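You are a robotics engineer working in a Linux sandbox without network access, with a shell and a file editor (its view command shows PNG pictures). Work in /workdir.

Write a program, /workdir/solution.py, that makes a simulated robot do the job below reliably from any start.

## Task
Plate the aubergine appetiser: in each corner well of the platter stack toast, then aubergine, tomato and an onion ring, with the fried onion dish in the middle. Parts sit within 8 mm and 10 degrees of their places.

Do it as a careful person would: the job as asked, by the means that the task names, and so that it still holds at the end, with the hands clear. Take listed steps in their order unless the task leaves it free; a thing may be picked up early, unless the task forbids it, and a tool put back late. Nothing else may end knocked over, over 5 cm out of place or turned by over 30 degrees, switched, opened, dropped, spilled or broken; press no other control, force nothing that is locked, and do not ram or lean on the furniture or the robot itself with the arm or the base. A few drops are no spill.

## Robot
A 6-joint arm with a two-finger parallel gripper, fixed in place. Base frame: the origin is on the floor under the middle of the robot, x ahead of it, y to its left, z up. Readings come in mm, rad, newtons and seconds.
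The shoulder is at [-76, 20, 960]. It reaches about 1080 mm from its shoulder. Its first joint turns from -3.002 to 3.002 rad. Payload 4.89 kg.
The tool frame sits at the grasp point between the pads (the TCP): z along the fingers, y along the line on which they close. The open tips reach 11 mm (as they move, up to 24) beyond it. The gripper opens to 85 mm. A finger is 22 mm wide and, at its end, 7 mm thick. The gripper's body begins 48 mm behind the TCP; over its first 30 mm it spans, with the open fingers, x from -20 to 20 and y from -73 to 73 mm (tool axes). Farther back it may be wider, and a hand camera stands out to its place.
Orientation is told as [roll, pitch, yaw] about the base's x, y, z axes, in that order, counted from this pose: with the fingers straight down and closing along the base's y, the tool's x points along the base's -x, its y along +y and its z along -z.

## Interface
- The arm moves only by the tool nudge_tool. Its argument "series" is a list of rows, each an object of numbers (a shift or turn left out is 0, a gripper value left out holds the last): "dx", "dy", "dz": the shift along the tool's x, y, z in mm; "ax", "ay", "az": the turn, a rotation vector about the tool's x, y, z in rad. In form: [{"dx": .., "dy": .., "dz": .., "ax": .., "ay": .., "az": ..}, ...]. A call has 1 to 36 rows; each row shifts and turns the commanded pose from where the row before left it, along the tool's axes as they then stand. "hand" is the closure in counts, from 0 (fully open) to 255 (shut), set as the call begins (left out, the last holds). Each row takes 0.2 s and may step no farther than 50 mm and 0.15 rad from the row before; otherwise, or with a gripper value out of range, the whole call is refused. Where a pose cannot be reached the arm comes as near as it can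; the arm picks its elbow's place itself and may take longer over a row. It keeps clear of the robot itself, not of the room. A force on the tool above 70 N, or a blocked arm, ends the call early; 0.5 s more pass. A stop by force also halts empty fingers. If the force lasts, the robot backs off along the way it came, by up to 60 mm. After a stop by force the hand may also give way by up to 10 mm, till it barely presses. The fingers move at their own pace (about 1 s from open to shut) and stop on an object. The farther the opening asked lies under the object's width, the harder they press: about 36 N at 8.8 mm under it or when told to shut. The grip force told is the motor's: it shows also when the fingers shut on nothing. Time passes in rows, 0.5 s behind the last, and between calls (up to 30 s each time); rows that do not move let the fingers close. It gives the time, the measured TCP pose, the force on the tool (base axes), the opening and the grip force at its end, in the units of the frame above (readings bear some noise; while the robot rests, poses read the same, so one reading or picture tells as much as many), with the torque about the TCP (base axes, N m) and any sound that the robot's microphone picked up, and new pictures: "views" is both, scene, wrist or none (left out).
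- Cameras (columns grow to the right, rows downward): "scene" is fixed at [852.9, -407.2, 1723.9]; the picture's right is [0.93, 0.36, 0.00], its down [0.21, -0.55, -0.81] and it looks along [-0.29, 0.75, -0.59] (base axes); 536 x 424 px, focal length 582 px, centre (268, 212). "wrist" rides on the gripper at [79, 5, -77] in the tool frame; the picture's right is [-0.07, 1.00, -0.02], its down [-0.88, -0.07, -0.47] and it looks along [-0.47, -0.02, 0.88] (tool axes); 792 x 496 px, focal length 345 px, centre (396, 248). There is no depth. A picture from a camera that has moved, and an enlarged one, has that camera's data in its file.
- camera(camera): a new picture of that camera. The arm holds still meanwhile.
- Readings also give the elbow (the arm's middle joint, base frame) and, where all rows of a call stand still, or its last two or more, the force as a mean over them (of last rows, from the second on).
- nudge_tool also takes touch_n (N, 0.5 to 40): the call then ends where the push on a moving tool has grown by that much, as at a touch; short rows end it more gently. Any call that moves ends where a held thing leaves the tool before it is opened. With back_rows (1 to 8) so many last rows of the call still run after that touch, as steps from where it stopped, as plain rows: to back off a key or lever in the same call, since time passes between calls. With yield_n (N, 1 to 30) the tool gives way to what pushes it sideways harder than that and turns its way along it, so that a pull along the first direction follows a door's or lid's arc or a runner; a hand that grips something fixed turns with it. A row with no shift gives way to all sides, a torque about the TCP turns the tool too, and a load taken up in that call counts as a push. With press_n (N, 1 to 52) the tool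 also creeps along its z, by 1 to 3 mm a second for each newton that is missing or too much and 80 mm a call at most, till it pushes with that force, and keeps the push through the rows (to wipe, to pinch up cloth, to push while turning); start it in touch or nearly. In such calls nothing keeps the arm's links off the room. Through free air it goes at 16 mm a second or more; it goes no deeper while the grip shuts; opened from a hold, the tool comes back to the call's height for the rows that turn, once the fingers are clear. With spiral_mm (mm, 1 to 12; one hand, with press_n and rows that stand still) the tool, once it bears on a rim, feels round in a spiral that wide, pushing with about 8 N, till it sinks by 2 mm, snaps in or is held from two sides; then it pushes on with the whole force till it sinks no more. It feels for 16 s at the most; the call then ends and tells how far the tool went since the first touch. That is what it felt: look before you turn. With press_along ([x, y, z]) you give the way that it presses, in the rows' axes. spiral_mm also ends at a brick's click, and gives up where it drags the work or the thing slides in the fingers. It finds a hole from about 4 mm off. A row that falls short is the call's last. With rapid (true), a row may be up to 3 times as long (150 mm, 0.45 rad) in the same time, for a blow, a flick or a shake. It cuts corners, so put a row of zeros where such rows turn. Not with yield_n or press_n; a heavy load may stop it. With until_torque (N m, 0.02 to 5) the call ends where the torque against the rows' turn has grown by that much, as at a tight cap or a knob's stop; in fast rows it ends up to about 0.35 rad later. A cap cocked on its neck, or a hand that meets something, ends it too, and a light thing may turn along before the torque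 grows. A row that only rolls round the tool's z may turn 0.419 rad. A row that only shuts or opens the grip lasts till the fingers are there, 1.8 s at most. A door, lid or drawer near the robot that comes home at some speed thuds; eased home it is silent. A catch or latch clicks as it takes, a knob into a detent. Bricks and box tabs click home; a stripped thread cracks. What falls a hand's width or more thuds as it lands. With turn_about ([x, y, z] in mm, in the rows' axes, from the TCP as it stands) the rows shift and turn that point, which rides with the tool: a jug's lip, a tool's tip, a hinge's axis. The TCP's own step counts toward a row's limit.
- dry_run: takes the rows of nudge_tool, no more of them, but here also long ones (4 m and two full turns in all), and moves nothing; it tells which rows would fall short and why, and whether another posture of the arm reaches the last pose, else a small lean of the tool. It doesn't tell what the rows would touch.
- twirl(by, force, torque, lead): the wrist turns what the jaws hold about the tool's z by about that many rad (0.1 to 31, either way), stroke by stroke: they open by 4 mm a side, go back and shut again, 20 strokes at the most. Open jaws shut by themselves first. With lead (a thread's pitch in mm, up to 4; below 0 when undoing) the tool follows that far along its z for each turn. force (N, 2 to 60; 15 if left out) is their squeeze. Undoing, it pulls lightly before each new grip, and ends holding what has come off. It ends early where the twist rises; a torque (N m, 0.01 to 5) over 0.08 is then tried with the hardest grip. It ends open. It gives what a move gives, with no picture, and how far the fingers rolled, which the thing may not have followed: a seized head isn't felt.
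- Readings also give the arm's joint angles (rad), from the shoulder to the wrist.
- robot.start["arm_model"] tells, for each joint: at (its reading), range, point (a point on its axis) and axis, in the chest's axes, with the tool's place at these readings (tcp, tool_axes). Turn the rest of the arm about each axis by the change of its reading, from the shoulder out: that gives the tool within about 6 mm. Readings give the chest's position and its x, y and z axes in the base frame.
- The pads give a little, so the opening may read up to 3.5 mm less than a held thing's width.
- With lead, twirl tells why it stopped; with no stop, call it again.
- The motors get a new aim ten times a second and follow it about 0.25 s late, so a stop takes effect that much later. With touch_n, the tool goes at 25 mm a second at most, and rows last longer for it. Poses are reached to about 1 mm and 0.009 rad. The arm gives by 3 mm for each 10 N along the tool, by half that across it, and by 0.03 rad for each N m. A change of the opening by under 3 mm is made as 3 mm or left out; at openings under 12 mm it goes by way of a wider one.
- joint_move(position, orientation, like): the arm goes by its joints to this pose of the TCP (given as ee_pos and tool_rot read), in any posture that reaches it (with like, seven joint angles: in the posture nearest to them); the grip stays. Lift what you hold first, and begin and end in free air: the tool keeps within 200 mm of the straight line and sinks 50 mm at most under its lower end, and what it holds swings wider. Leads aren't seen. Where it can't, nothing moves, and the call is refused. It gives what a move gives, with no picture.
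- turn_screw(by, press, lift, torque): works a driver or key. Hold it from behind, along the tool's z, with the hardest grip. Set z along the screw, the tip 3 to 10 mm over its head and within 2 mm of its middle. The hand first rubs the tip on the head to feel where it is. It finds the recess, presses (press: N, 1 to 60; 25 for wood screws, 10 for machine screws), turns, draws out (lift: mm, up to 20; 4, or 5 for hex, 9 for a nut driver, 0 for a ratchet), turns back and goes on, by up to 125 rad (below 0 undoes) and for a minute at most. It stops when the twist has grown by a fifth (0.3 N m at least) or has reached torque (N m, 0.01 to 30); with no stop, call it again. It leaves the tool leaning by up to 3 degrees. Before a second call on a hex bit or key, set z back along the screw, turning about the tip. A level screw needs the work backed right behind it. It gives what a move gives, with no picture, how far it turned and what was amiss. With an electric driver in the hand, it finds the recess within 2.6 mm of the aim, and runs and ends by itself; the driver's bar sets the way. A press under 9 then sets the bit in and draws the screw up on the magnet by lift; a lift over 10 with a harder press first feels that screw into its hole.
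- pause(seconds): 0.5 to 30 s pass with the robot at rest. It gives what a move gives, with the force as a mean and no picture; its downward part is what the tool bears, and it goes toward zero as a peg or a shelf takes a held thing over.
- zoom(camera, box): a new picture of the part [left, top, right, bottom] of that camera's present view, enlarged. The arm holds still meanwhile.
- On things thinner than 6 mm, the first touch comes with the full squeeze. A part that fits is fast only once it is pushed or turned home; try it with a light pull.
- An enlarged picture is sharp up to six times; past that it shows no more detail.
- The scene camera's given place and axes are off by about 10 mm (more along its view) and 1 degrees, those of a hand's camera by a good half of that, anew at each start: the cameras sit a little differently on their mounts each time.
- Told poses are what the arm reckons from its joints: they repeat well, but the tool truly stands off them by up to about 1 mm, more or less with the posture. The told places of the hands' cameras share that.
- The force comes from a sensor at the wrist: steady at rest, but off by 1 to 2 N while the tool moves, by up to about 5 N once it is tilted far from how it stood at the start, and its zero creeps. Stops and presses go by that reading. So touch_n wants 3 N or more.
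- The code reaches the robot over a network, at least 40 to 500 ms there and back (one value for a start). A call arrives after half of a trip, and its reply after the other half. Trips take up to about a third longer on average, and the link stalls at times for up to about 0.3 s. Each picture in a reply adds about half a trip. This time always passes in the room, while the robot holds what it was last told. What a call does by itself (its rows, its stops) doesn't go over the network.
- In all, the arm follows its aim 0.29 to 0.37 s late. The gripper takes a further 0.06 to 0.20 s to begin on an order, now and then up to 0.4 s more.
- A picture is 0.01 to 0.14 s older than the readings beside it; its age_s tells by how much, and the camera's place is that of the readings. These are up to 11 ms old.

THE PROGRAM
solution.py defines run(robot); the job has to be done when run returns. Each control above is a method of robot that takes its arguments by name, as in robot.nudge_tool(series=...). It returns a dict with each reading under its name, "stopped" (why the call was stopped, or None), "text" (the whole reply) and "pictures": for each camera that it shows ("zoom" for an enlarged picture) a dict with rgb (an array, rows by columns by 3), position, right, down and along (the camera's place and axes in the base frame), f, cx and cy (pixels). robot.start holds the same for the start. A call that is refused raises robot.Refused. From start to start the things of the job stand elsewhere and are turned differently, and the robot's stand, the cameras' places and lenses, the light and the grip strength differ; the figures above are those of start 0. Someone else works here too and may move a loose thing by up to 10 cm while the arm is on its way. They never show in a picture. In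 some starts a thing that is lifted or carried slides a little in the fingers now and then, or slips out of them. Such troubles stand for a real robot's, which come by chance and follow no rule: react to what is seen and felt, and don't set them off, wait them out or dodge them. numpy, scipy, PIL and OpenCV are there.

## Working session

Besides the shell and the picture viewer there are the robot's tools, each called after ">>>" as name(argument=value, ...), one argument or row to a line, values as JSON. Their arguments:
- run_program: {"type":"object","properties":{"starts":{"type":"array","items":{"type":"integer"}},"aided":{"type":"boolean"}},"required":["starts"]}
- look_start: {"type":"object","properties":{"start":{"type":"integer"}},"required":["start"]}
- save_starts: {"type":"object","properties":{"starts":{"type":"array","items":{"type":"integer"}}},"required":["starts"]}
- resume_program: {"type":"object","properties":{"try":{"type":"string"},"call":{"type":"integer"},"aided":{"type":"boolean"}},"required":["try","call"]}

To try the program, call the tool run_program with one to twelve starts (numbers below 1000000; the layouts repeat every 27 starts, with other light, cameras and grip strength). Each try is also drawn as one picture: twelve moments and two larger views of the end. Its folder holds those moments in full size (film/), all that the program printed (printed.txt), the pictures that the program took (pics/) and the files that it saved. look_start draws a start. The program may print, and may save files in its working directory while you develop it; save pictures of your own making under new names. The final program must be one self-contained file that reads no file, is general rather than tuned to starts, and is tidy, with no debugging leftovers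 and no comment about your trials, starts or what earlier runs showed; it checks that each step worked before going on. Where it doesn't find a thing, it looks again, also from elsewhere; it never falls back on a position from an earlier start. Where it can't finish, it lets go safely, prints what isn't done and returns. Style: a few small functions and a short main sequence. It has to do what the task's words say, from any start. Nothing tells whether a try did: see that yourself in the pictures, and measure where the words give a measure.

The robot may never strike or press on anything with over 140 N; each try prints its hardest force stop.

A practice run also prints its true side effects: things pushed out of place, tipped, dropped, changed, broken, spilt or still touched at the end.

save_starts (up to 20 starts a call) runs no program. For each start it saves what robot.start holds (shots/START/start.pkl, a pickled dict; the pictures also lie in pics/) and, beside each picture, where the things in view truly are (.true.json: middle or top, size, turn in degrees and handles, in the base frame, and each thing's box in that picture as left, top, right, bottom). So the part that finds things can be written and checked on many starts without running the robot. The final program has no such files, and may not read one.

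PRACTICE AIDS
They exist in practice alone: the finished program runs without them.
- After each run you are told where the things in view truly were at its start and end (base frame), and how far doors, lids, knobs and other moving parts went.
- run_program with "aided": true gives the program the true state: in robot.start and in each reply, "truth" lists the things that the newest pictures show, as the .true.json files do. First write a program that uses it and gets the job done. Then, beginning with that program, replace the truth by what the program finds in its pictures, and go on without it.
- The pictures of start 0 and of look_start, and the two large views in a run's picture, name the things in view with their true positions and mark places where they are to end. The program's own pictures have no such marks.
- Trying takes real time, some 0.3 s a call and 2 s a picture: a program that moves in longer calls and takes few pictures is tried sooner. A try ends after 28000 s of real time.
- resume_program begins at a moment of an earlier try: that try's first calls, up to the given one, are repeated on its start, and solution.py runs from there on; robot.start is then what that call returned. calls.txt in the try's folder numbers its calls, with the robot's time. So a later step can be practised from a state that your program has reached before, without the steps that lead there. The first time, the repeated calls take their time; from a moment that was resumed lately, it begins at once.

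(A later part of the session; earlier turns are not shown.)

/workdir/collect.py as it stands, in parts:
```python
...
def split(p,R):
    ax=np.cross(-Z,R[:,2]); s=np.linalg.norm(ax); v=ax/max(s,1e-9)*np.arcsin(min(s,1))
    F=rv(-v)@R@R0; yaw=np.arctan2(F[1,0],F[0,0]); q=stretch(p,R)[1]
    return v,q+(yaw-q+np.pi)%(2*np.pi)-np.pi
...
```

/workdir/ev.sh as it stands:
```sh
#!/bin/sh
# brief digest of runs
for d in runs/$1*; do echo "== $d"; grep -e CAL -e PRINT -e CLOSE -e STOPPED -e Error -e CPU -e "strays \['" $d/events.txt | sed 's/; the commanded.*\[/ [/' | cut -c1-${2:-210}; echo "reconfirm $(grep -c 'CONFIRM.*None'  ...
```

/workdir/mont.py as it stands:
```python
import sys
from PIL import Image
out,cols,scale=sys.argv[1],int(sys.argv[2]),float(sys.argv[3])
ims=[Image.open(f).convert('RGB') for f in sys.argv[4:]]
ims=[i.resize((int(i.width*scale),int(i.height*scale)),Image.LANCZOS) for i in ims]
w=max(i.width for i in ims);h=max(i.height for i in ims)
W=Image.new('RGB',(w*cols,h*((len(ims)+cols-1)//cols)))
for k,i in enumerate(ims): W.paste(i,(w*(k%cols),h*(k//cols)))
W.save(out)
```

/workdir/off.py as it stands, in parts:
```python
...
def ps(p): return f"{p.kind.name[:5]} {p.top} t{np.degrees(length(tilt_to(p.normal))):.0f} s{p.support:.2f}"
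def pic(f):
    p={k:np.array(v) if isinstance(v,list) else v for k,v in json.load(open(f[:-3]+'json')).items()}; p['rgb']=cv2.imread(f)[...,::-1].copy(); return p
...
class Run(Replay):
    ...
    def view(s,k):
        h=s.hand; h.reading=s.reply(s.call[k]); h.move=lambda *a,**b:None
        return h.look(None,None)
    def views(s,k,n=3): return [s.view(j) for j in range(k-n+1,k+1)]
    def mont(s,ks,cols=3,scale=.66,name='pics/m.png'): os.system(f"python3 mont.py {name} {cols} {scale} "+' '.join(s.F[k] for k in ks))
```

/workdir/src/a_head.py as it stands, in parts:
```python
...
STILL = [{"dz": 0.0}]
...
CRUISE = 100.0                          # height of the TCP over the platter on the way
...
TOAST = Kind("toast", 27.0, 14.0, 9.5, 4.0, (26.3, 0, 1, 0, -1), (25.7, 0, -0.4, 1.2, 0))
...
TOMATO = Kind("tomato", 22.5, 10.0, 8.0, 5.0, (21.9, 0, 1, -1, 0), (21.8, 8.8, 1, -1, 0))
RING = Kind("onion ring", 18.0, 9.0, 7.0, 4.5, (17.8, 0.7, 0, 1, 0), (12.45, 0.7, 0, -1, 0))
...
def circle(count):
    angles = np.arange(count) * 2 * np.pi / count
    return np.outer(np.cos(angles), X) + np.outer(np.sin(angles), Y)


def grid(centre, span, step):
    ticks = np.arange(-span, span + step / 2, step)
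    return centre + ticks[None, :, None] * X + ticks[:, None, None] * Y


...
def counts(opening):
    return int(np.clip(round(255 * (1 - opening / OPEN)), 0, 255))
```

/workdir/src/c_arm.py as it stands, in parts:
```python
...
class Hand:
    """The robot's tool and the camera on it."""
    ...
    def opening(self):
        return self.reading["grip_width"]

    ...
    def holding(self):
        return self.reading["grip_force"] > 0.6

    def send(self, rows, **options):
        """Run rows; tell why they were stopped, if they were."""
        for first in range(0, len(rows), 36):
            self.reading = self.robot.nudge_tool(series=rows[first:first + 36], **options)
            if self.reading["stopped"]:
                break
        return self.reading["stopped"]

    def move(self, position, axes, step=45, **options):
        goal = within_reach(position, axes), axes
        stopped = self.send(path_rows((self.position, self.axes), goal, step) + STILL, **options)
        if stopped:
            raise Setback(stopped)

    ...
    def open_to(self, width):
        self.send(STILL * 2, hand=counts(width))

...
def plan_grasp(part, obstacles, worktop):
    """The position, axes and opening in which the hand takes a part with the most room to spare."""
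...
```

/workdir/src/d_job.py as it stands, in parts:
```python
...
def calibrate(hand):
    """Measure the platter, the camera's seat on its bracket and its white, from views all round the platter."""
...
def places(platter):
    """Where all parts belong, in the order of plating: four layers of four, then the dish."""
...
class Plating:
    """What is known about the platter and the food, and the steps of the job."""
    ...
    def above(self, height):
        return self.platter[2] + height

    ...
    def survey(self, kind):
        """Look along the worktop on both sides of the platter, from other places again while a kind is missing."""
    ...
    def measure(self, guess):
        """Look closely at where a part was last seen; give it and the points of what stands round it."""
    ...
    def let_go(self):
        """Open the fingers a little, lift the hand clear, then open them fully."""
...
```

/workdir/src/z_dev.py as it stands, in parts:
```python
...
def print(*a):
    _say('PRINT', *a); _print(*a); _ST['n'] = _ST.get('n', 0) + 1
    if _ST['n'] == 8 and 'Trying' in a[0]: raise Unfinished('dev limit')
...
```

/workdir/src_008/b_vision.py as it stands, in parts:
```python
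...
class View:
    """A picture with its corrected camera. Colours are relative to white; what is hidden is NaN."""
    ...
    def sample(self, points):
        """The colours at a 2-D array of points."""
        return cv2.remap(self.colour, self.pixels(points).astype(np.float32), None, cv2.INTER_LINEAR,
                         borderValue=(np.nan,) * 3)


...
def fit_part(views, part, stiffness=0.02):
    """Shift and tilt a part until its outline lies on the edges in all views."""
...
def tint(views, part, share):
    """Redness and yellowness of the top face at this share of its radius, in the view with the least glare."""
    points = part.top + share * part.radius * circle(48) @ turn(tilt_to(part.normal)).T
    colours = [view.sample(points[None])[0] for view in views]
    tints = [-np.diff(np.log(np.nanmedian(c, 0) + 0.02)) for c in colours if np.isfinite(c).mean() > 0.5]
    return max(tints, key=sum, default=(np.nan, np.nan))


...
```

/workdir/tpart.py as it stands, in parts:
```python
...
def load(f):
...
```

>>> run_program(
  starts=[23,6,0,1],
)

```text
start 23: the program ran to its end; ended at 1152 s after 487 calls; force stops 0; side effects: none; picture: runs/009_start23/film.png
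truly, at the start (base frame, mm): square platter middle [261.0, 698.0, 864.0], turned -36.0 degrees; toast round middle [-103.0, 931.0, 873.0], turned -19.0 degrees; toast round middle [16.0, 913.0, 873.0], turned 130.0 degrees; toast round middle [65.0, 867.0, 873.0], turned -22.0 degrees; toast round middle [145.0, 899.0, 873.0], turned -124.0 degrees; aubergine slice middle [-139.0, 826.0, 872.0], turned -121.0 degrees; aubergine slice middle [-31.0, 822.0, 872.0], turned 48.0 degrees; aubergine slice middle [33.0, 796.0, 872.0], turned -42.0 degrees; aubergine slice middle [103.0, 796.0, 872.0], turned -50.0 degrees; tomato slice middle [429.0, 481.0, 867.0], turned 135.0 degrees; tomato slice middle [476.0, 637.0, 871.0], turned 63.0 degrees; tomato slice middle [575.0, 552.0, 871.0], turned 156.0 degrees; tomato slice middle [606.0, 439.0, 871.0], turned 164.0 degrees; onion ring middle [371.0, 621.0, 871.0], turned 85.0 degrees; onion ring middle [463.0, 540.0, 871.0], turned 85.0 degrees; onion ring middle [506.0, 434.0, 869.0], turned -55.0 degrees
truly, at the end (base frame, mm): square platter middle [261.0, 698.0, 864.0], turned -36.0 degrees; toast round middle [342.0, 711.0, 872.0], turned 4.0 degrees; toast round middle [273.0, 617.0, 872.0], turned 136.0 degrees; toast round middle [180.0, 684.0, 872.0], turned -21.0 degrees; toast round middle [249.0, 780.0, 872.0], turned -123.0 degrees; aubergine slice middle [341.0, 711.0, 885.0], turned -117.0 degrees; aubergine slice middle [273.0, 617.0, 885.0], turned 42.0 degrees; aubergine slice middle [180.0, 685.0, 885.0], turned -31.0 degrees; aubergine slice middle [248.0, 778.0, 885.0], turned -28.0 degrees; tomato slice middle [179.0, 685.0, 895.0], turned 134.0 degrees; tomato slice middle [249.0,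 780.0, 895.0], turned 63.0 degrees; tomato slice middle [274.0, 617.0, 895.0], turned 177.0 degrees; tomato slice middle [342.0, 711.0, 895.0], turned -169.0 degrees; onion ring middle [248.0, 779.0, 904.0], turned 98.0 degrees; onion ring middle [181.0, 685.0, 904.0], turned 95.0 degrees; onion ring middle [342.0, 711.0, 904.0], turned -44.0 degrees
Trying again: the toast has moved
Trying again: stopped in row 5: the held thing left the tool; the commanded pose is now the measured one
The appetiser is plated.

start 6: the program ran to its end; ended at 1204 s after 427 calls; force stops 0; side effects: starter onion3 broken; picture: runs/009_start6/film.png
truly, at the start (base frame, mm): square platter middle [563.0, 429.0, 874.0], turned -55.0 degrees; toast round middle [517.0, 600.0, 882.0], turned 99.0 degrees; toast round middle [340.0, 737.0, 882.0], turned -146.0 degrees; toast round middle [448.0, 673.0, 882.0], turned 34.0 degrees; toast round middle [406.0, 546.0, 882.0], turned 44.0 degrees; aubergine slice middle [252.0, 714.0, 879.0], turned -41.0 degrees; aubergine slice middle [307.0, 637.0, 881.0], turned -146.0 degrees; aubergine slice middle [391.0, 626.0, 881.0], turned 31.0 degrees; aubergine slice middle [750.0, 295.0, 881.0], turned -1.0 degrees; tomato slice middle [684.0, 310.0, 880.0], turned 48.0 degrees; tomato slice middle [357.0, 846.0, 880.0], turned 50.0 degrees; tomato slice middle [765.0, 193.0, 880.0], turned 145.0 degrees; tomato slice middle [679.0, 98.0, 880.0], turned -17.0 degrees; onion ring middle [694.0, 192.0, 880.0], turned 80.0 degrees; onion ring middle [746.0, 42.0, 880.0], turned 82.0 degrees; onion ring middle [597.0, 220.0, 877.0], turned 58.0 degrees
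truly, at the end (base frame, mm): square platter middle [563.0, 429.0, 874.0], turned -55.0 degrees; onion ring middle [746.0, 42.0, 880.0], turned 82.0 degrees; onion ring middle [721.0, 125.0, 880.0], turned 120.0 degrees; fried onion dish middle [816.0, 69.0, 892.0], turned -131.0 degrees; grey cutting mat middle [728.0, 178.0, 871.0], turned -62.0 degrees; onion bowl middle [918.0, 250.0, 901.0], turned -41.0 degrees; oil dish middle [968.0, 102.0, 887.0], turned -34.0 degrees; tablespoon middle [904.0, -54.0, 876.0], turned 83.0 degrees; aubergine bowl middle [831.0, 424.0, 910.0], turned -8.0 degrees; top narrow drawer middle [903.0, -84.0, 741.0], slid to 72.4 (shut 0.0, open 380.0); tomato jug middle [1109.0, 269.0, 927.0], turned 84.0 degrees; pepper bowl middle [1029.0, 400.0, 896.0], turned -13.0 degrees
truly, parts that move: top narrow drawer slides from 0 (shut) to 380 (open) mm: 72.4 at the start, 72.4 to 72.4 on the way, 72.4 at the end
Trying again: the fingers missed the onion ring
Trying again: the onion ring has moved
Trying again: the onion ring has moved
Trying again: the onion ring has moved
Trying again: the onion ring has moved
Trying again: the onion ring has moved
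Trying again: the onion ring has moved
Trying again: the onion ring has moved
Not finished: dev limit. Not in place: onion ring, onion ring, fried onion dish.

start 0: the program ran to its end; ended at 1013 s after 424 calls; force stops 0; side effects: none; picture: runs/009_start0/film.png
truly, at the start (base frame, mm): square platter middle [400.0, 583.0, 869.0], turned -42.0 degrees; toast round middle [215.0, 688.0, 877.0], turned -151.0 degrees; toast round middle [188.0, 809.0, 877.0], turned 107.0 degrees; toast round middle [238.0, 764.0, 877.0], turned 79.0 degrees; toast round middle [90.0, 753.0, 877.0], turned -67.0 degrees; aubergine slice middle [45.0, 819.0, 876.0], turned -51.0 degrees; aubergine slice middle [289.0, 701.0, 876.0], turned 173.0 degrees; aubergine slice middle [170.0, 658.0, 876.0], turned 136.0 degrees; aubergine slice middle [95.0, 904.0, 876.0], turned 59.0 degrees; tomato slice middle [452.0, 395.0, 867.0], turned -51.0 degrees; tomato slice middle [540.0, 314.0, 867.0], turned -146.0 degrees; tomato slice middle [658.0, 401.0, 875.0], turned 135.0 degrees; tomato slice middle [715.0, 351.0, 875.0], turned 127.0 degrees; onion ring middle [549.0, 413.0, 874.0], turned -81.0 degrees; onion ring middle [738.0, 302.0, 874.0], turned 150.0 degrees; onion ring middle [477.0, 464.0, 874.0], turned -56.0 degrees
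truly, at the end (base frame, mm): square platter middle [400.0, 583.0, 869.0], turned -42.0 degrees; toast round middle [395.0, 666.0, 877.0], turned 158.0 degrees; toast round middle [403.0, 500.0, 877.0], turned 130.0 degrees; toast round middle [316.0, 578.0, 877.0], turned 91.0 degrees; toast round middle [482.0, 587.0, 877.0], turned -95.0 degrees; aubergine slice middle [403.0, 501.0, 890.0], turned -50.0 degrees; aubergine slice middle [395.0, 666.0, 890.0], turned 173.0 degrees; aubergine slice middle [318.0, 578.0, 890.0], turned 147.0 degrees; aubergine slice middle [482.0, 587.0, 890.0], turned 71.0 degrees; tomato slice middle [396.0, 667.0, 900.0], turned -66.0 degrees; tomato slice middle [317.0, 579.0, 900.0], turned -163.0 degrees; tomato slice middle [403.0, 500.0, 900.0], turned 147.0 degrees; tomato slice middle [482.0, 587.0, 900.0], turned 151.0 degrees; onion ring middle [316.0, 578.0, 910.0], turned -69.0 degrees; onion ring middle [483.0, 588.0, 910.0], turned -143.0 degrees; onion ring middle [396.0, 665.0, 910.0], turned -44.0 degrees
The appetiser is plated.

start 1: the program ran to its end; ended at 720 s after 238 calls; force stops 0; side effects: none; picture: runs/009_start1/film.png
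truly, at the start (base frame, mm): square platter middle [366.0, 710.0, 870.0], turned -33.0 degrees; toast round middle [0.0, 937.0, 878.0], turned -150.0 degrees; toast round middle [753.0, 530.0, 878.0], turned -93.0 degrees; toast round middle [155.0, 790.0, 878.0], turned 139.0 degrees; toast round middle [249.0, 873.0, 878.0], turned -68.0 degrees; aubergine slice middle [-38.0, 871.0, 877.0], turned 96.0 degrees; aubergine slice middle [96.0, 905.0, 877.0], turned -32.0 degrees; aubergine slice middle [175.0, 876.0, 877.0], turned 2.0 degrees; aubergine slice middle [499.0, 593.0, 877.0], turned -85.0 degrees; tomato slice middle [221.0, 756.0, 876.0], turned 64.0 degrees; tomato slice middle [587.0, 622.0, 876.0], turned -111.0 degrees; tomato slice middle [686.0, 538.0, 876.0], turned 133.0 degrees; tomato slice middle [41.0, 826.0, 876.0], turned 29.0 degrees; onion ring middle [513.0, 673.0, 876.0], turned -8.0 degrees; onion ring middle [652.0, 456.0, 876.0], turned -152.0 degrees; onion ring middle [440.0, 545.0, 876.0], turned -25.0 degrees
truly, at the end (base frame, mm): square platter middle [366.0, 710.0, 870.0], turned -33.0 degrees; toast round middle [452.0, 729.0, 878.0], turned -104.0 degrees; toast round middle [383.0, 625.0, 878.0], turned -81.0 degrees; toast round middle [280.0, 692.0, 878.0], turned 161.0 degrees; toast round middle [348.0, 796.0, 878.0], turned -68.0 degrees; aubergine slice middle [453.0, 730.0, 892.0], turned 95.0 degrees; aubergine slice middle [384.0, 624.0, 892.0], turned -21.0 degrees; aubergine slice middle [280.0, 693.0, 892.0], turned 14.0 degrees; aubergine slice middle [348.0, 796.0, 892.0], turned -74.0 degrees; tomato slice middle [221.0, 756.0, 876.0], turned 64.0 degrees; tomato slice middle [587.0, 622.0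, 876.0], turned -111.0 degrees; tomato slice middle [347.0, 796.0, 903.0], turned 144.0 degrees; tomato slice middle [41.0, 826.0, 876.0], turned 29.0 degrees; onion ring middle [513.0, 673.0, 876.0], turned -8.0 degrees; onion ring middle [652.0, 456.0, 876.0], turned -152.0 degrees; onion ring middle [440.0, 545.0, 876.0], turned -25.0 degrees
Not finished: no further toast was found. Not in place: toast, aubergine, tomato, tomato, tomato, tomato, onion ring, onion ring, onion ring, onion ring, fried onion dish.
```

```bash
cd /workdir; ./ev.sh 009; python3 - <<'E'
from off import *
for d in ('009_start6','009_start23','009_start0','009_start1'):
    s,L=pickle.load(open(f'runs/{d}/log.pkl','rb')); print(d)
    for l in open(f'runs/{d}/events.txt'):
        if 'SQUEEZE' in l and ('onion' in l or 'tomat' in l or 'fried' in l):
            i=int(l[1:l.index('|')]); j=i-1
            while 'hand' in L[j-1][1]: j-=1
            print('  ',l.split()[2:4],[(round(85*(1-L[k][1]['hand']/255),1) if 'hand' in L[k][1] else '',L[k][2]['grip_width'],L[k][2]['grip_force'],'S' if L[k][2]['stopped'] else '') for k in range(j,i+3)])
E
```

```text
== runs/009_start0
[9|p9] CAL [399.8 583.2 876.6] 47.7 0.983 [ -2.9  -2.2 -10. ] [-0.6 -0.1 -0. ] 0.19
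[295|p131] CLOSE [404.  500.1 906.1] far ['tomat [403.8 498.2 907.7] t13 s1.00'] near ['tomat [403.6 499.4 906.5] t2 s1.00']
[417|p192] STOPPED stopped in row 6: the force on the tool changed by as much as was asked [0.1, -0.4, 1.6]
[424|p195] PRINT The appetiser is plated.
[424|p195] CPU 139
reconfirm 2; surveys 17 
[424|p195] INSPECT [399.9 583.3] 17 strays [] oni:1.0/-0.3/1/1.00 oni:0.9/0.3/1/1.00 oni:0.5/-0.4/1/1.00 oni:0.3/-0.6/3/0.93 fri:1.0/1.2/3/0.93
== runs/009_start1
[9|p9] CAL [366.2 710.1 877.8] 56.9 1.033 [-1.7  0.9  1.9] [ 0.1  0.1 -0.1] 0.15
[212|p95] CLOSE [348.1 795.7 908.8] far [] near []
[236|p119] PRINT Not finished: no further toast was found. Not in place: toast, aubergine, tomato, tomato, tomato, tomato, onion ring, onion ring, onion ring, onion ring, fried onion dish.
[238|p119] CPU 126
reconfirm 0; surveys 15 
[212|p95] INSPECT [366.2 709.9] 6 strays [] aub:1.2/-0.1/1/0.98 aub:1.8/-0.3/1/0.96 aub:0.1/0.8/0/0.82
== runs/009_start23
[9|p9] CAL [260.9 698.4 871.8] 54.4 0.967 [ 0.8 -2.7 17.4] [-0.3  0.4 -0.3] 0.2
[46|p32] PRINT Trying again: the toast has moved
[85|p50] STOPPED stopped in row 1: the held thing left the tool [0.7, 0.3, 1.2]
[245|p112] STOPPED stopped in row 4: the held thing left the tool [0.0, 0.0, 3.2]
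[324|p151] CLOSE [274.2 617.2 900.8] far ['tomat [274.8 616.8 901.3] t10 s1.00'] near ['tomat [273.9 617.7 900.3] t2 s1.00']
[450|p220] STOPPED stopped in row 5: the held thing left the tool [-0.1, 0.1, -0.1]
[450|p220] PRINT Trying again: stopped in row 5: the held thing left the tool; the commanded pose is now the measured one
[487|p240] PRINT The appetiser is plated.
[487|p240] CPU 166
reconfirm 5; surveys 17 
[487|p240] INSPECT [260.8 698.4] 17 strays [] oni:0.2/-0.7/1/1.00 oni:0.6/-0.8/1/1.00 oni:0.3/-0.6/0/0.98 oni:0.3/-1.0/1/0.94 fri:0.3/0.5/2/0.91
== runs/009_start6
[9|p9] CAL [562.7 428.5 881.1] 34.6 1.03 [-0.5  0.3 11.2] [-0.1  0.4 -0.1] 0.2
[28|p24] STOPPED stopped in row 4: the held thing left the tool [0.4, 0.1, 0.0]
[97|p51] STOPPED stopped in row 4: the held thing left the tool [-0.8, 0.1, 0.7]
[165|p77] STOPPED stopped in row 4: the held thing left the tool [0.0, -0.7, 0.1]
[344|p146] STOPPED stopped in row 4: the held thing left the tool [-0.1, 0.0, -0.1]
[347|p146] STOPPED stopped in row 4: the held thing left the tool [0.1, -0.1, 0.1]
[347|p146] PRINT Trying again: the fingers missed the onion ring
[358|p153] PRINT Trying again: the onion ring has moved
[369|p160] PRINT Trying again: the onion ring has moved
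[380|p167] PRINT Trying again: the onion ring has moved
[391|p174] PRINT Trying again: the onion ring has moved
[402|p181] PRINT Trying again: the onion ring has moved
[413|p188] PRINT Trying again: the onion ring has moved
[424|p195] PRINT Trying again: the onion ring has moved
[424|p195] PRINT Not finished: dev limit. Not in place: onion ring, onion ring, fried onion dish.
[427|p195] CPU 165
reconfirm 4; surveys 17 
[419|p191] INSPECT [562.7 428.6] 14 strays [] oni:0.3/0.2/2/1.00 oni:0.3/-0.8/1/0.99 tom:0.2/-1.3/2/0.92 tom:0.5/0.3/2/0.91
009_start6
   ['tomat', '46.4'] [(41.3, 42.2, 2.3, ''), ('', 42.2, 2.0, ''), ('', 42.2, 1.4, ''), ('', 42.2, 1.7, '')]
   ['tomat', '46.4'] [(41.3, 42.2, 2.4, ''), ('', 42.2, 1.6, ''), ('', 42.2, 1.8, ''), ('', 42.2, 1.6, '')]
   ['tomat', '46.4'] [(41.3, 42.2, 1.9, ''), ('', 42.2, 1.1, ''), ('', 42.2, 1.4, ''), ('', 42.2, 1.4, '')]
   ['tomat', '46.4'] [(41.3, 42.2, 1.6, ''), ('', 42.2, 1.3, ''), ('', 42.2, 1.4, ''), ('', 41.4, 1.6, '')]
   ['onion', '37.1'] [(32.7, 33.8, 5.8, ''), ('', 33.8, 5.6, ''), ('', 33.8, 6.1, ''), ('', 33.8, 5.5, '')]
   ['onion', '37.1'] [(32.7, 34.6, 7.4, ''), ('', 34.6, 7.1, ''), ('', 34.6, 7.4, ''), ('', 34.6, 6.8, '')]
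   ['onion', '37.1'] [(32.7, 32.7, 0.0, 'S'), (32.7, 32.7, 0.0, ''), (32.7, 32.7, 0.2, ''), (29.7, 29.6, 0.1, 'S'), ('', 30.0, 0.0, ''), ('', 30.0, 0.1, ''), (85.0, 84.7, 0.1, '')]
009_start23
   ['tomat', '43.5'] [(38.7, 39.3, 2.8, ''), ('', 39.3, 1.7, ''), ('', 39.3, 2.0, ''), ('', 39.3, 2.0, '')]
   ['tomat', '43.5'] [(38.7, 41.6, 10.2, 'S'), (38.7, 39.6, 2.4, ''), ('', 39.6, 1.8, ''), ('', 39.6, 2.4, ''), ('', 39.6, 1.4, '')]
   ['tomat', '43.5'] [(38.7, 39.3, 2.4, ''), ('', 39.3, 2.0, ''), ('', 39.3, 2.3, ''), ('', 39.3, 2.2, '')]
   ['tomat', '43.5'] [(38.7, 39.6, 2.5, ''), ('', 39.6, 1.8, ''), ('', 39.6, 1.8, ''), ('', 39.6, 1.9, '')]
   ['onion', '34.8'] [(30.3, 31.7, 4.4, ''), ('', 31.7, 4.5, ''), ('', 31.7, 4.5, ''), ('', 31.7, 4.5, '')]
   ['onion', '34.8'] [(30.3, 32.0, 4.7, ''), ('', 32.0, 5.3, ''), ('', 32.0, 5.3, ''), ('', 32.0, 5.5, '')]
   ['onion', '34.8'] [(30.3, 32.0, 5.6, ''), ('', 32.0, 5.9, ''), ('', 32.0, 5.3, ''), ('', 32.0, 5.9, '')]
   ['onion', '34.8'] [(30.3, 31.7, 3.9, ''), ('', 31.7, 4.0, ''), ('', 31.7, 3.8, ''), ('', 31.7, 3.6, '')]
   ['fried', '47.4'] [(43.3, 47.9, 17.1, ''), ('', 41.9, 0.0, 'S'), (54.0, 54.1, 0.0, ''), ('', 54.1, 0.0, '')]
   ['fried', '47.4'] [(43.3, 47.5, 16.9, ''), ('', 47.5, 16.9, ''), ('', 47.5, 17.6, ''), ('', 47.5, 17.0, '')]
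009_start0
   ['tomat', '44.2'] [(39.3, 40.0, 1.0, ''), (39.3, 40.0, 1.5, ''), ('', 39.5, 0.9, ''), ('', 39.5, 0.8, ''), ('', 39.5, 1.4, '')]
   ['tomat', '44.2'] [(39.3, 40.0, 1.4, ''), ('', 40.0, 1.8, ''), ('', 40.0, 1.3, ''), ('', 40.0, 2.0, '')]
   ['tomat', '44.2'] [(39.3, 40.0, 1.5, ''), ('', 40.0, 1.2, ''), ('', 40.0, 1.4, ''), ('', 40.0, 1.1, '')]
   ['tomat', '44.2'] [(39.3, 40.0, 1.3, ''), (39.3, 40.0, 1.8, ''), ('', 40.0, 0.9, ''), ('', 40.0, 1.1, ''), ('', 40.0, 0.8, '')]
   ['onion', '35.4'] [(31.0, 31.9, 2.6, ''), ('', 31.9, 2.9, ''), ('', 31.9, 2.2, ''), ('', 31.9, 2.7, '')]
   ['onion', '35.4'] [(31.0, 32.8, 5.4, ''), ('', 32.8, 5.4, ''), ('', 32.8, 5.5, ''), ('', 32.8, 5.2, '')]
   ['onion', '35.4'] [(31.0, 31.9, 4.0, ''), ('', 31.9, 4.1, ''), ('', 31.9, 4.3, ''), ('', 31.9, 3.9, '')]
   ['onion', '35.4'] [(31.0, 32.5, 3.6, ''), ('', 32.5, 2.9, ''), ('', 32.5, 3.0, ''), ('', 32.5, 3.4, '')]
   ['fried', '48.2'] [(44.0, 48.4, 16.9, ''), ('', 48.4, 17.5, ''), ('', 48.4, 17.6, ''), ('', 48.4, 16.8, '')]
009_start1
   ['tomat', '46.5'] [(41.3, 42.2, 2.3, ''), ('', 42.2, 1.8, ''), ('', 42.2, 2.1, ''), ('', 42.2, 1.5, '')]
```

```bash
cd /workdir && awk -F'[[|]' '$2>=335 && $2<=372' runs/009_start6/events.txt | cut -c1-220; python3 - <<'E'
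from off import *
r=Run('009_start6')
for i in (26,27,28,95,96,97,163,164,165,342,343,344,345,346):
    n,k,q=r.L[i]; print(i+1,{a:b for a,b in k.items() if a!='series'},q['clock'],q['ee_pos'],q['grip_width'],q['grip_force'],q['force'],[l for l in q['text'].split('\n') if 'sound' in l or 'heard' in l or 'mean' in l])
r1=Run('009_start1')
os.system('python3 mont.py pics/m.png 3 0.66 '+' '.join([r.F[k] for k in (144,146,151,153)]+[r1.F[k] for k in (89,91,93,94,95)]))
E
```

```text
[336|p142] INSPECT [562.6 428.5] 14 strays [] oni:0.3/0.4/2/1.00 oni:0.4/-0.5/2/0.99 tom:0.8/0.7/2/0.93 tom:0.3/-0.5/3/0.92
[339|p145] MEASURE onion [720.5 124.3 885.3] t1 s1.00 shift [ 0.4  0.2 -0.9] 1368
[339|p145] GRASP lean 0.1 gap 5.0 post [594.6  -0.1  -1.4] bite 7.2 crowd 0.0
[341|p146] ONEVIEW 1.0 [ 0.3 -0.1  0.3] [-0.3 -0.7 -0. ] 1.0
[343|p146] FEEL [-0.1  0.   0. ] [0.0, 0.3, 0.5] 0.1
[344|p146] STOPPED stopped in row 4: the held thing left the tool; the commanded pose is now the measured one [-0.1, 0.0, -0.1]
[347|p146] STOPPED stopped in row 4: the held thing left the tool; the commanded pose is now the measured one [0.1, -0.1, 0.1]
[347|p146] SQUEEZE onion 37.1 29.6 0.1 [0.1, -0.1, 0.1]
[347|p146] PRINT Trying again: the fingers missed the onion ring
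[353|p149] INSPECT [562.8 428.5] 14 strays [] oni:0.2/0.2/2/1.00 oni:0.3/-0.6/1/0.98 tom:0.5/0.4/1/0.95 tom:0.2/-1.0/3/0.92
[356|p152] MEASURE onion [720.1 124.8 885.7] t17 s0.83 shift [-0.5  0.5  0.4] 1323
[356|p152] GRASP lean 0.0 gap 5.0 post [672.4   0.   -1.4] bite 7.2 crowd 0.0
[358|p153] ONEVIEW 1.0 [-0.2 -0.5 -0. ] [-0.1  0.1  0. ] 0.27
[358|p153] PRINT Trying again: the onion ring has moved
[364|p156] INSPECT [562.7 428.7] 14 strays [] oni:0.6/-0.3/2/1.00 oni:0.4/0.6/2/1.00 tom:0.7/0.9/2/0.95 tom:0.8/-0.4/3/0.93
[367|p159] MEASURE onion [720.2 124.8 885.5] t17 s0.89 shift [ 0.1 -0.  -0.2] 1351
[367|p159] GRASP lean 0.0 gap 5.0 post [672.1   0.   -1.4] bite 7.2 crowd 0.0
[369|p160] ONEVIEW 1.0 [-0.3 -0.5 -0. ] [-0.1  0.1  0. ] 0.29
[369|p160] PRINT Trying again: the onion ring has moved
27 {'touch_n': 3} 103.4 [517.1, 600.2, 899.6] 66.5 0.1 [0.1, 0.6, 0.1] []
28 {'hand': 100} 106.1 [516.9, 600.0, 899.9] 54.0 6.4 [0.4, 0.1, 0.0] ['mean force: [0.08, 0.33, 0.83]']
29 {'hand': 100} 107.8 [517.1, 600.0, 900.4] 53.2 5.6 [0.1, 0.2, 0.7] ['mean force: [0.19, 0.2, 0.25]']
96 {'touch_n': 3} 298.4 [339.7, 736.6, 900.6] 66.1 0.0 [-0.2, 0.0, 0.6] []
97 {'hand': 100} 300.5 [339.6, 736.5, 901.1] 56.2 1.2 [-0.8, 0.1, 0.7] ['mean force: [-0.24, 0.04, 0.71]']
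98 {'hand': 100} 302.3 [339.7, 736.4, 901.3] 53.2 3.4 [-0.5, 0.0, 1.5] ['mean force: [-0.55, -0.06, 1.43]']
164 {'touch_n': 3} 478.3 [302.4, 631.4, 897.9] 61.9 0.0 [0.4, -0.7, -0.3] []
165 {'hand': 112} 480.3 [302.3, 631.3, 898.3] 49.0 5.4 [0.0, -0.7, 0.1] ['mean force: [0.22, -0.66, 0.01]']
166 {'hand': 112} 482.1 [302.3, 631.3, 898.3] 49.0 5.1 [0.2, -0.7, 0.1] ['mean force: [0.21, -0.57, 0.16]']
343 {'touch_n': 3} 949.6 [721.1, 122.1, 902.2] 47.1 0.1 [0.0, 0.3, 0.5] []
344 {'hand': 157} 951.7 [721.1, 122.1, 902.3] 32.7 0.0 [-0.1, 0.0, -0.1] ['mean force: [-0.07, 0.23, 0.6]']
345 {'hand': 157} 953.5 [721.1, 122.1, 902.4] 32.7 0.0 [0.1, 0.0, 0.2] ['mean force: [0.14, -0.05, 0.01]']
346 {'hand': 157} 955.4 [721.1, 122.1, 902.4] 32.7 0.2 [0.1, -0.1, 0.2] ['mean force: [0.15, -0.05, 0.03]']
347 {'hand': 166} 957.6 [721.1, 122.1, 901.8] 29.6 0.1 [0.1, -0.1, 0.1] ['mean force: [0.03, -0.09, 0.36]']
```

View /workdir/pics/m.png

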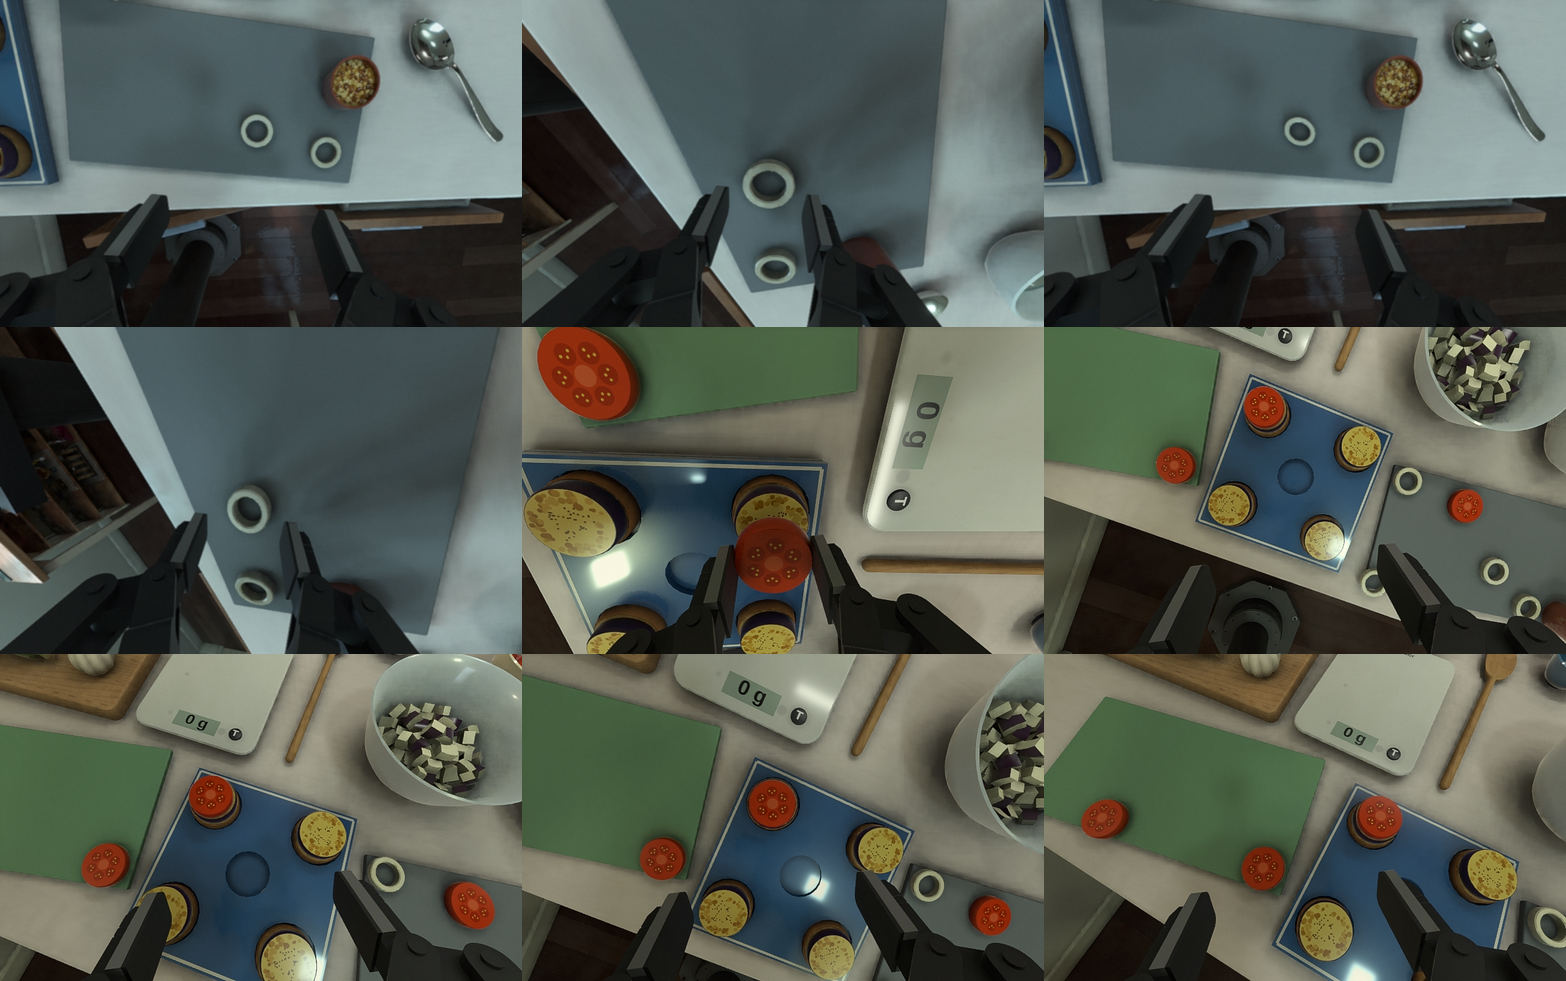

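```bash
cd /workdir && python3 - <<'E'
from off import *
r=Run('009_start1'); print(r.hand.white)
V=r.views(95); g=places(r.pl)[8]; p=fit_part(V,g); print(ps(p),[tint([v],p,.7) for v in V]); np.set_printoptions(precision=2); print([tint([v],p,.7) for v in V])
E
cat > src/x_exp.py <<'E'

def run(robot):
    job = Plating(Hand(robot)); hand = job.hand
    job.platter = calibrate(hand); job.survey(RING)
    rng = np.random.default_rng(1); out = open('exp.txt', 'w')
    for kind in (RING, TOMATO, TOAST):
        for n, guess in enumerate([p for p in job.stock if p.kind is kind]):
            pattern = [(-4.5,), (1, -2), (0.5, -2.5) if kind is not TOMATO else (1, -2, -5), (4, 1, -2) if kind is not TOMATO else (-1, -4)][n % 4]
            part, obstacles = job.measure(guess)
            position, axes, opening = plan_grasp(part, obstacles, job.above(-14))
            hand.move(np.r_[position[:2], job.above(CRUISE)], axes, hand=counts(opening))
            hand.move(position + 20 * part.normal, axes); hand.move(position, axes, step=5)
            w = 2 * part.radius
            print(kind.name, part.top.round(), round(w, 1), pattern, file=out)
            for rep in range(12):
                hand.move(position + axes[:, 1] * rng.uniform(-0.8, 0.8), axes)
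                res = []
                for u in pattern:
                    s = hand.send(STILL * (4 if u < 0 else 1), hand=counts(w + pattern[0]) + round(3 * (pattern[0] - u)))
                    res.append(f"{hand.opening - w:5.1f}/{hand.reading['grip_force']:4.1f}{'S' if s else ' '}")
                print('    ', *res, end='\n' if rep % 3 == 2 else ' |', file=out)
                hand.open_to(opening)
            job.let_go()
    out.close()
E
cat src/a_head.py src/b_vision.py src/c_arm.py src/d_job.py src/x_exp.py > solution.py
```

```text
[151. 155. 134.]
tomat [347.4 795.9 908.3] t2 s1.00 [array([1.3, 1.2], dtype=float32), array([1.2, 1.1], dtype=float32), array([1.1, 0.6], dtype=float32)]
[array([1.26, 1.23], dtype=float32), array([1.24, 1.12], dtype=float32), array([1.09, 0.58], dtype=float32)]
```

>>> run_program(
  starts=[6],
  aided=true,
)

```text
start 6: the program ran to its end; ended at 1355 s after 702 calls; force stops 0; side effects: starter onion0 broken; starter onion1 broken; picture: runs/010_start6/film.png
truly, at the start (base frame, mm): square platter middle [563.0, 429.0, 874.0], turned -55.0 degrees; toast round middle [517.0, 600.0, 882.0], turned 99.0 degrees; toast round middle [340.0, 737.0, 882.0], turned -146.0 degrees; toast round middle [448.0, 673.0, 882.0], turned 34.0 degrees; toast round middle [406.0, 546.0, 882.0], turned 44.0 degrees; aubergine slice middle [252.0, 714.0, 879.0], turned -41.0 degrees; aubergine slice middle [307.0, 637.0, 881.0], turned -146.0 degrees; aubergine slice middle [391.0, 626.0, 881.0], turned 31.0 degrees; aubergine slice middle [750.0, 295.0, 881.0], turned -1.0 degrees; tomato slice middle [684.0, 310.0, 880.0], turned 48.0 degrees; tomato slice middle [357.0, 846.0, 880.0], turned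 50.0 degrees; tomato slice middle [765.0, 193.0, 880.0], turned 145.0 degrees; tomato slice middle [679.0, 98.0, 880.0], turned -17.0 degrees; onion ring middle [694.0, 192.0, 880.0], turned 80.0 degrees; onion ring middle [746.0, 42.0, 880.0], turned 82.0 degrees; onion ring middle [597.0, 220.0, 877.0], turned 58.0 degrees
truly, at the end (base frame, mm): square platter middle [563.0, 429.0, 874.0], turned -55.0 degrees; toast round middle [517.0, 600.0, 882.0], turned 99.0 degrees; toast round middle [340.0, 737.0, 882.0], turned -146.0 degrees; toast round middle [429.0, 702.0, 882.0], turned 34.0 degrees; toast round middle [405.0, 545.0, 882.0], turned 41.0 degrees; aubergine slice middle [250.0, 714.0, 879.0], turned -42.0 degrees; aubergine slice middle [304.0, 636.0, 880.0], turned -146.0 degrees; aubergine slice middle [391.0, 626.0, 881.0], turned 31.0 degrees; aubergine slice middle [750.0, 296.0, 881.0], turned -1.0 degrees; tomato slice middle [683.0, 310.0, 880.0], turned 50.0 degrees; tomato slice middle [355.0, 846.0, 880.0], turned 51.0 degrees; tomato slice middle [765.0, 193.0, 880.0], turned 148.0 degrees; tomato slice middle [679.0, 98.0, 880.0], turned -17.0 degrees; onion ring middle [694.0, 192.0, 880.0], turned 80.0 degrees; onion ring middle [746.0, 42.0, 880.0], turned 81.0 degrees; onion ring middle [594.0, 217.0, 876.0], turned 52.0 degrees
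```

```bash
cd /workdir && cat runs/010_start6/exp.txt
```

```text
onion ring [720. 124. 886.] 37.1 (-4.5,)
      -2.5/ 6.2  |      -2.5/ 8.1  |      -2.1/ 5.0 
      -2.5/ 8.2  |      -2.5/ 5.7  |      -2.5/ 6.2 
      -4.4/16.9  |      -3.3/ 3.9  |      -3.3/ 4.1 
      -3.3/ 3.4  |      -3.3/ 4.1  |      -3.3/ 3.8 
onion ring [694. 192. 885.] 37.1 (1, -2)
       1.3/ 0.0   -1.4/ 0.1S |       1.3/ 0.0   -1.4/ 0.0  |       1.3/ 0.1   -1.4/ 0.1 
       1.3/ 0.1   -1.8/ 0.1  |       1.3/ 0.0   -1.8/ 0.0  |       1.3/ 0.0   -1.8/ 0.1 
       1.3/ 0.0   -1.8/ 0.0  |       1.3/ 0.2   -1.8/ 0.0  |       1.3/ 0.1   -1.8/ 0.0 
       1.3/ 0.1   -1.8/ 0.0  |       1.3/ 0.2   -1.8/ 0.1  |       1.3/ 0.2   -1.8/ 0.0 
onion ring [595. 219. 882.] 37.1 (0.5, -2.5)
       0.1/ 0.0   -2.5/ 0.8  |       0.5/ 0.1   -2.5/ 0.0  |       0.5/ 0.1   -2.5/ 0.0 
       0.5/ 0.0   -2.5/ 0.1  |       0.5/ 0.1   -2.5/ 0.1  |       0.1/ 0.1   -2.5/ 0.0 
       0.1/ 0.1   -2.5/ 0.0  |       0.1/ 0.0   -2.5/ 0.1  |       0.1/ 0.0   -2.5/ 0.0 
       0.1/ 0.1   -2.5/ 0.0  |       0.1/ 0.1   -2.5/ 0.1  |       0.1/ 0.1   -2.5/ 0.0 
onion ring [745.  42. 885.] 37.1 (4, 1, -2)
       3.9/ 0.0    1.3/ 0.0   -1.8/ 0.0S |       3.9/ 0.0    0.9/ 0.1   -1.8/ 0.0  |       3.9/ 0.0    0.9/ 0.0   -1.8/ 0.0 
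       3.9/ 0.0    0.9/ 0.1   -1.8/ 0.1  |       3.9/ 0.0    0.9/ 0.2   -1.8/ 0.1  |       3.9/ 0.1    0.9/ 0.0   -1.8/ 0.0 
       3.9/ 0.0    0.9/ 0.0   -1.8/ 0.0  |       3.9/ 0.0    0.9/ 0.1   -1.8/ 0.0  |       3.9/ 0.0    0.9/ 0.1   -1.8/ 0.0 
       3.6/ 0.1    0.9/ 0.2   -2.1/ 0.0  |       3.6/ 0.1    0.9/ 0.1   -2.1/ 0.0  |       3.6/ 0.2    0.9/ 0.0   -2.1/ 0.1 
tomato [765. 193. 886.] 46.4 (-4.5,)
      -3.5/ 1.5  |      -4.2/ 1.2  |      -4.2/ 2.3 
      -3.8/ 1.6  |      -5.4/ 2.4  |      -3.8/ 2.0 
      -5.4/ 1.8  |      -3.8/ 1.5  |      -3.5/ 0.3S
      -3.8/ 1.1  |      -3.8/ 1.3  |      -5.4/ 1.9 
tomato [678.  98. 886.] 46.4 (1, -2)
       0.7/ 0.1   -1.9/ 0.4  |       1.1/ 0.0   -1.6/ 0.8  |       1.1/ 0.0   -1.6/ 0.2S
       0.7/ 0.1   -1.9/ 0.7  |       0.7/ 0.0   -1.9/ 0.1  |       1.1/ 0.1   -1.6/ 0.4 
       1.1/ 0.1   -1.6/ 0.1S |       0.7/ 0.0   -1.9/ 0.8  |       0.7/ 0.0   -1.9/ 0.3 
       1.1/ 0.0   -1.6/ 0.4  |       1.1/ 0.0   -1.6/ 0.1  |       1.1/ 0.1   -1.9/ 0.4S
tomato [684. 309. 886.] 46.4 (1, -2, -5)
       0.7/ 0.1   -1.9/ 1.2   -5.4/ 2.2  |       0.7/ 0.0   -1.9/ 0.5   -5.4/ 2.3  |       1.5/ 0.1   -3.1/ 1.7   -5.4/ 3.0 
       1.1/ 0.1   -3.1/ 1.5    3.4/ 1.3S |       1.5/ 0.1   -3.1/ 1.1   -1.6/ 9.4S |       1.1/ 0.0   -1.6/ 0.2   -5.0/ 2.3 
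       0.7/ 0.1   -1.9/ 0.3   -5.4/ 1.6  |       1.5/ 0.1   -3.1/ 1.4   -4.2/ 0.9S |       1.5/ 0.1   -1.6/ 0.0   -5.4/ 1.7 
       1.1/ 0.1   -1.6/ 0.0   -5.4/ 1.3  |       1.5/ 0.2   -1.6/ 0.1   -5.0/ 1.8  |       0.7/ 0.1   -1.9/ 0.0   -5.4/ 1.7 
tomato [356. 845. 885.] 46.4 (-1, -4)
      -0.8/ 0.3   -4.2/ 1.8  |      -0.4/ 0.0   -3.1/ 0.3S |      -1.2/ 0.3   -3.8/ 1.4 
      -1.2/ 0.0   -3.5/ 1.4  |      -0.8/ 0.1   -4.2/ 1.6  |      -0.4/ 0.0   -3.8/ 0.9 
      -1.2/ 0.0   -3.8/ 1.1  |      -0.8/ 0.1   -3.5/ 1.1  |      -0.8/ 0.0   -3.8/ 1.4 
      -1.2/ 0.0   -3.8/ 1.3  |      -0.8/ 0.1   -3.5/ 1.4  |      -0.8/ 0.1   -4.2/ 1.1 
toast [405. 546. 890.] 55.7 (-4.5,)
      -2.5/ 5.9  |      -2.9/ 7.2  |      -2.5/ 5.7 
      -2.9/ 6.1  |      -2.9/ 6.7  |      -2.9/ 6.2 
      -2.5/ 5.4  |      -2.9/ 6.0  |      -2.5/ 4.7 
      -3.6/ 8.8S |      -2.9/ 4.9  |      -2.9/ 4.3 
toast [517. 600. 889.] 55.7 (1, -2)
       1.7/ 0.1   -1.4/ 3.1  |       1.7/ 0.0   -1.0/ 3.2S |       1.7/ 0.0   -0.2/ 0.1S
       0.5/ 0.0   -1.4/ 2.2  |       1.7/ 0.0   -1.0/ 3.7S |       1.7/ 0.1   -1.0/ 2.2S
       1.7/ 0.0   -1.4/ 3.0  |       1.7/ 0.0   -1.4/ 2.9S |       1.7/ 0.0   -0.2/ 0.0S
       0.5/ 0.1   -1.4/ 2.0  |       1.7/ 0.0   -1.0/ 3.5S |       1.7/ 0.1   -0.2/ 0.0S
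toast [339. 737. 889.] 55.7 (0.5, -2.5)
       0.5/ 0.0   -2.1/ 0.9  |       0.9/ 0.1   -1.7/ 0.4  |       0.2/ 0.0   -2.1/ 1.8 
       0.5/ 0.2   -2.1/ 1.1  |       0.9/ 0.0   -1.7/ 1.0  |       0.2/ 0.1   -2.1/ 2.0 
       0.5/ 0.1   -1.7/ 1.1  |      -0.2/ 0.1   -2.1/ 2.4  |       0.5/ 0.1   -2.1/ 1.3 
       0.9/ 0.1   -1.7/ 1.0  |       0.2/ 0.0   -2.1/ 2.4  |       0.5/ 0.0   -2.1/ 1.0 
toast [447. 672. 890.] 55.7 (4, 1, -2)
       6.6/ 7.9    4.0/ 8.1   -0.2/ 8.4  |       8.1/ 5.5    4.7/ 3.5    1.7/ 4.1  |       6.6/ 2.6    4.3/ 2.8    2.1/ 4.5 
       6.6/ 2.6    4.0/ 2.6    0.9/ 3.5  |       7.0/ 2.1    4.0/ 1.2    0.5/ 1.6  |       6.2/ 2.0    4.0/ 2.1    0.5/ 1.7 
       6.2/ 1.4    4.0/ 1.9    0.2/ 1.2  |       6.2/ 1.8    3.6/ 2.8    0.5/ 2.1  |       6.6/ 2.2    4.3/ 2.3    0.5/ 1.3 
       6.6/ 2.2    4.3/ 2.4    0.5/ 1.6  |       6.6/ 2.2    3.2/ 1.4    0.5/ 1.4  |       6.6/ 1.7    3.2/ 2.1    0.9/ 2.0 
```

```bash
cd /workdir && ls runs/010_start6/film; python3 - <<'E'
from off import *
F=sorted(glob.glob('runs/010_start6/pics/*_wrist.png'),key=lambda f:int(os.path.basename(f).split('_')[0])); print(len(F))
pl,m,w=pickle.load(open('runs/009_start6/cal.pkl','rb'))
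V=[View(pic(f),m,w) for f in F[17:]]
rows=[]
for idx in ([1,4,7,10],[16,13,19,16]):
    row=[]
    for i,c in zip(idx,([720,124,885],[694,192,885],[594,217,881],[746,42,885])):
        row.append(np.nan_to_num(V[i].sample(grid(np.array(c,float),30,.16))*190).clip(0,255).astype(np.uint8).copy()); cv2.circle(row[-1],(187,187),int(18.5/.16),(255,0,0),1)
    rows.append(np.hstack(row))
r=Run('009_start6'); row=[]
for k in (144,151,158,193):
    row.append(np.nan_to_num(r.view(k).sample(grid(np.array([720.5,124.3,885]),30,.16))*190).clip(0,255).astype(np.uint8).copy()); cv2.circle(row[-1],(187,187),int(18.5/.16),(255,0,0),1)
cv2.imwrite('pics/m.png',np.vstack(rows+[np.hstack(row)])[...,::-1])
E
```

```text
00_0s.png
01_42s.png
02_113s.png
03_160s.png
04_224s.png
05_311s.png
06_479s.png
07_660s.png
08_815s.png
09_954s.png
10_1173s.png
11_1355s.png
53
```

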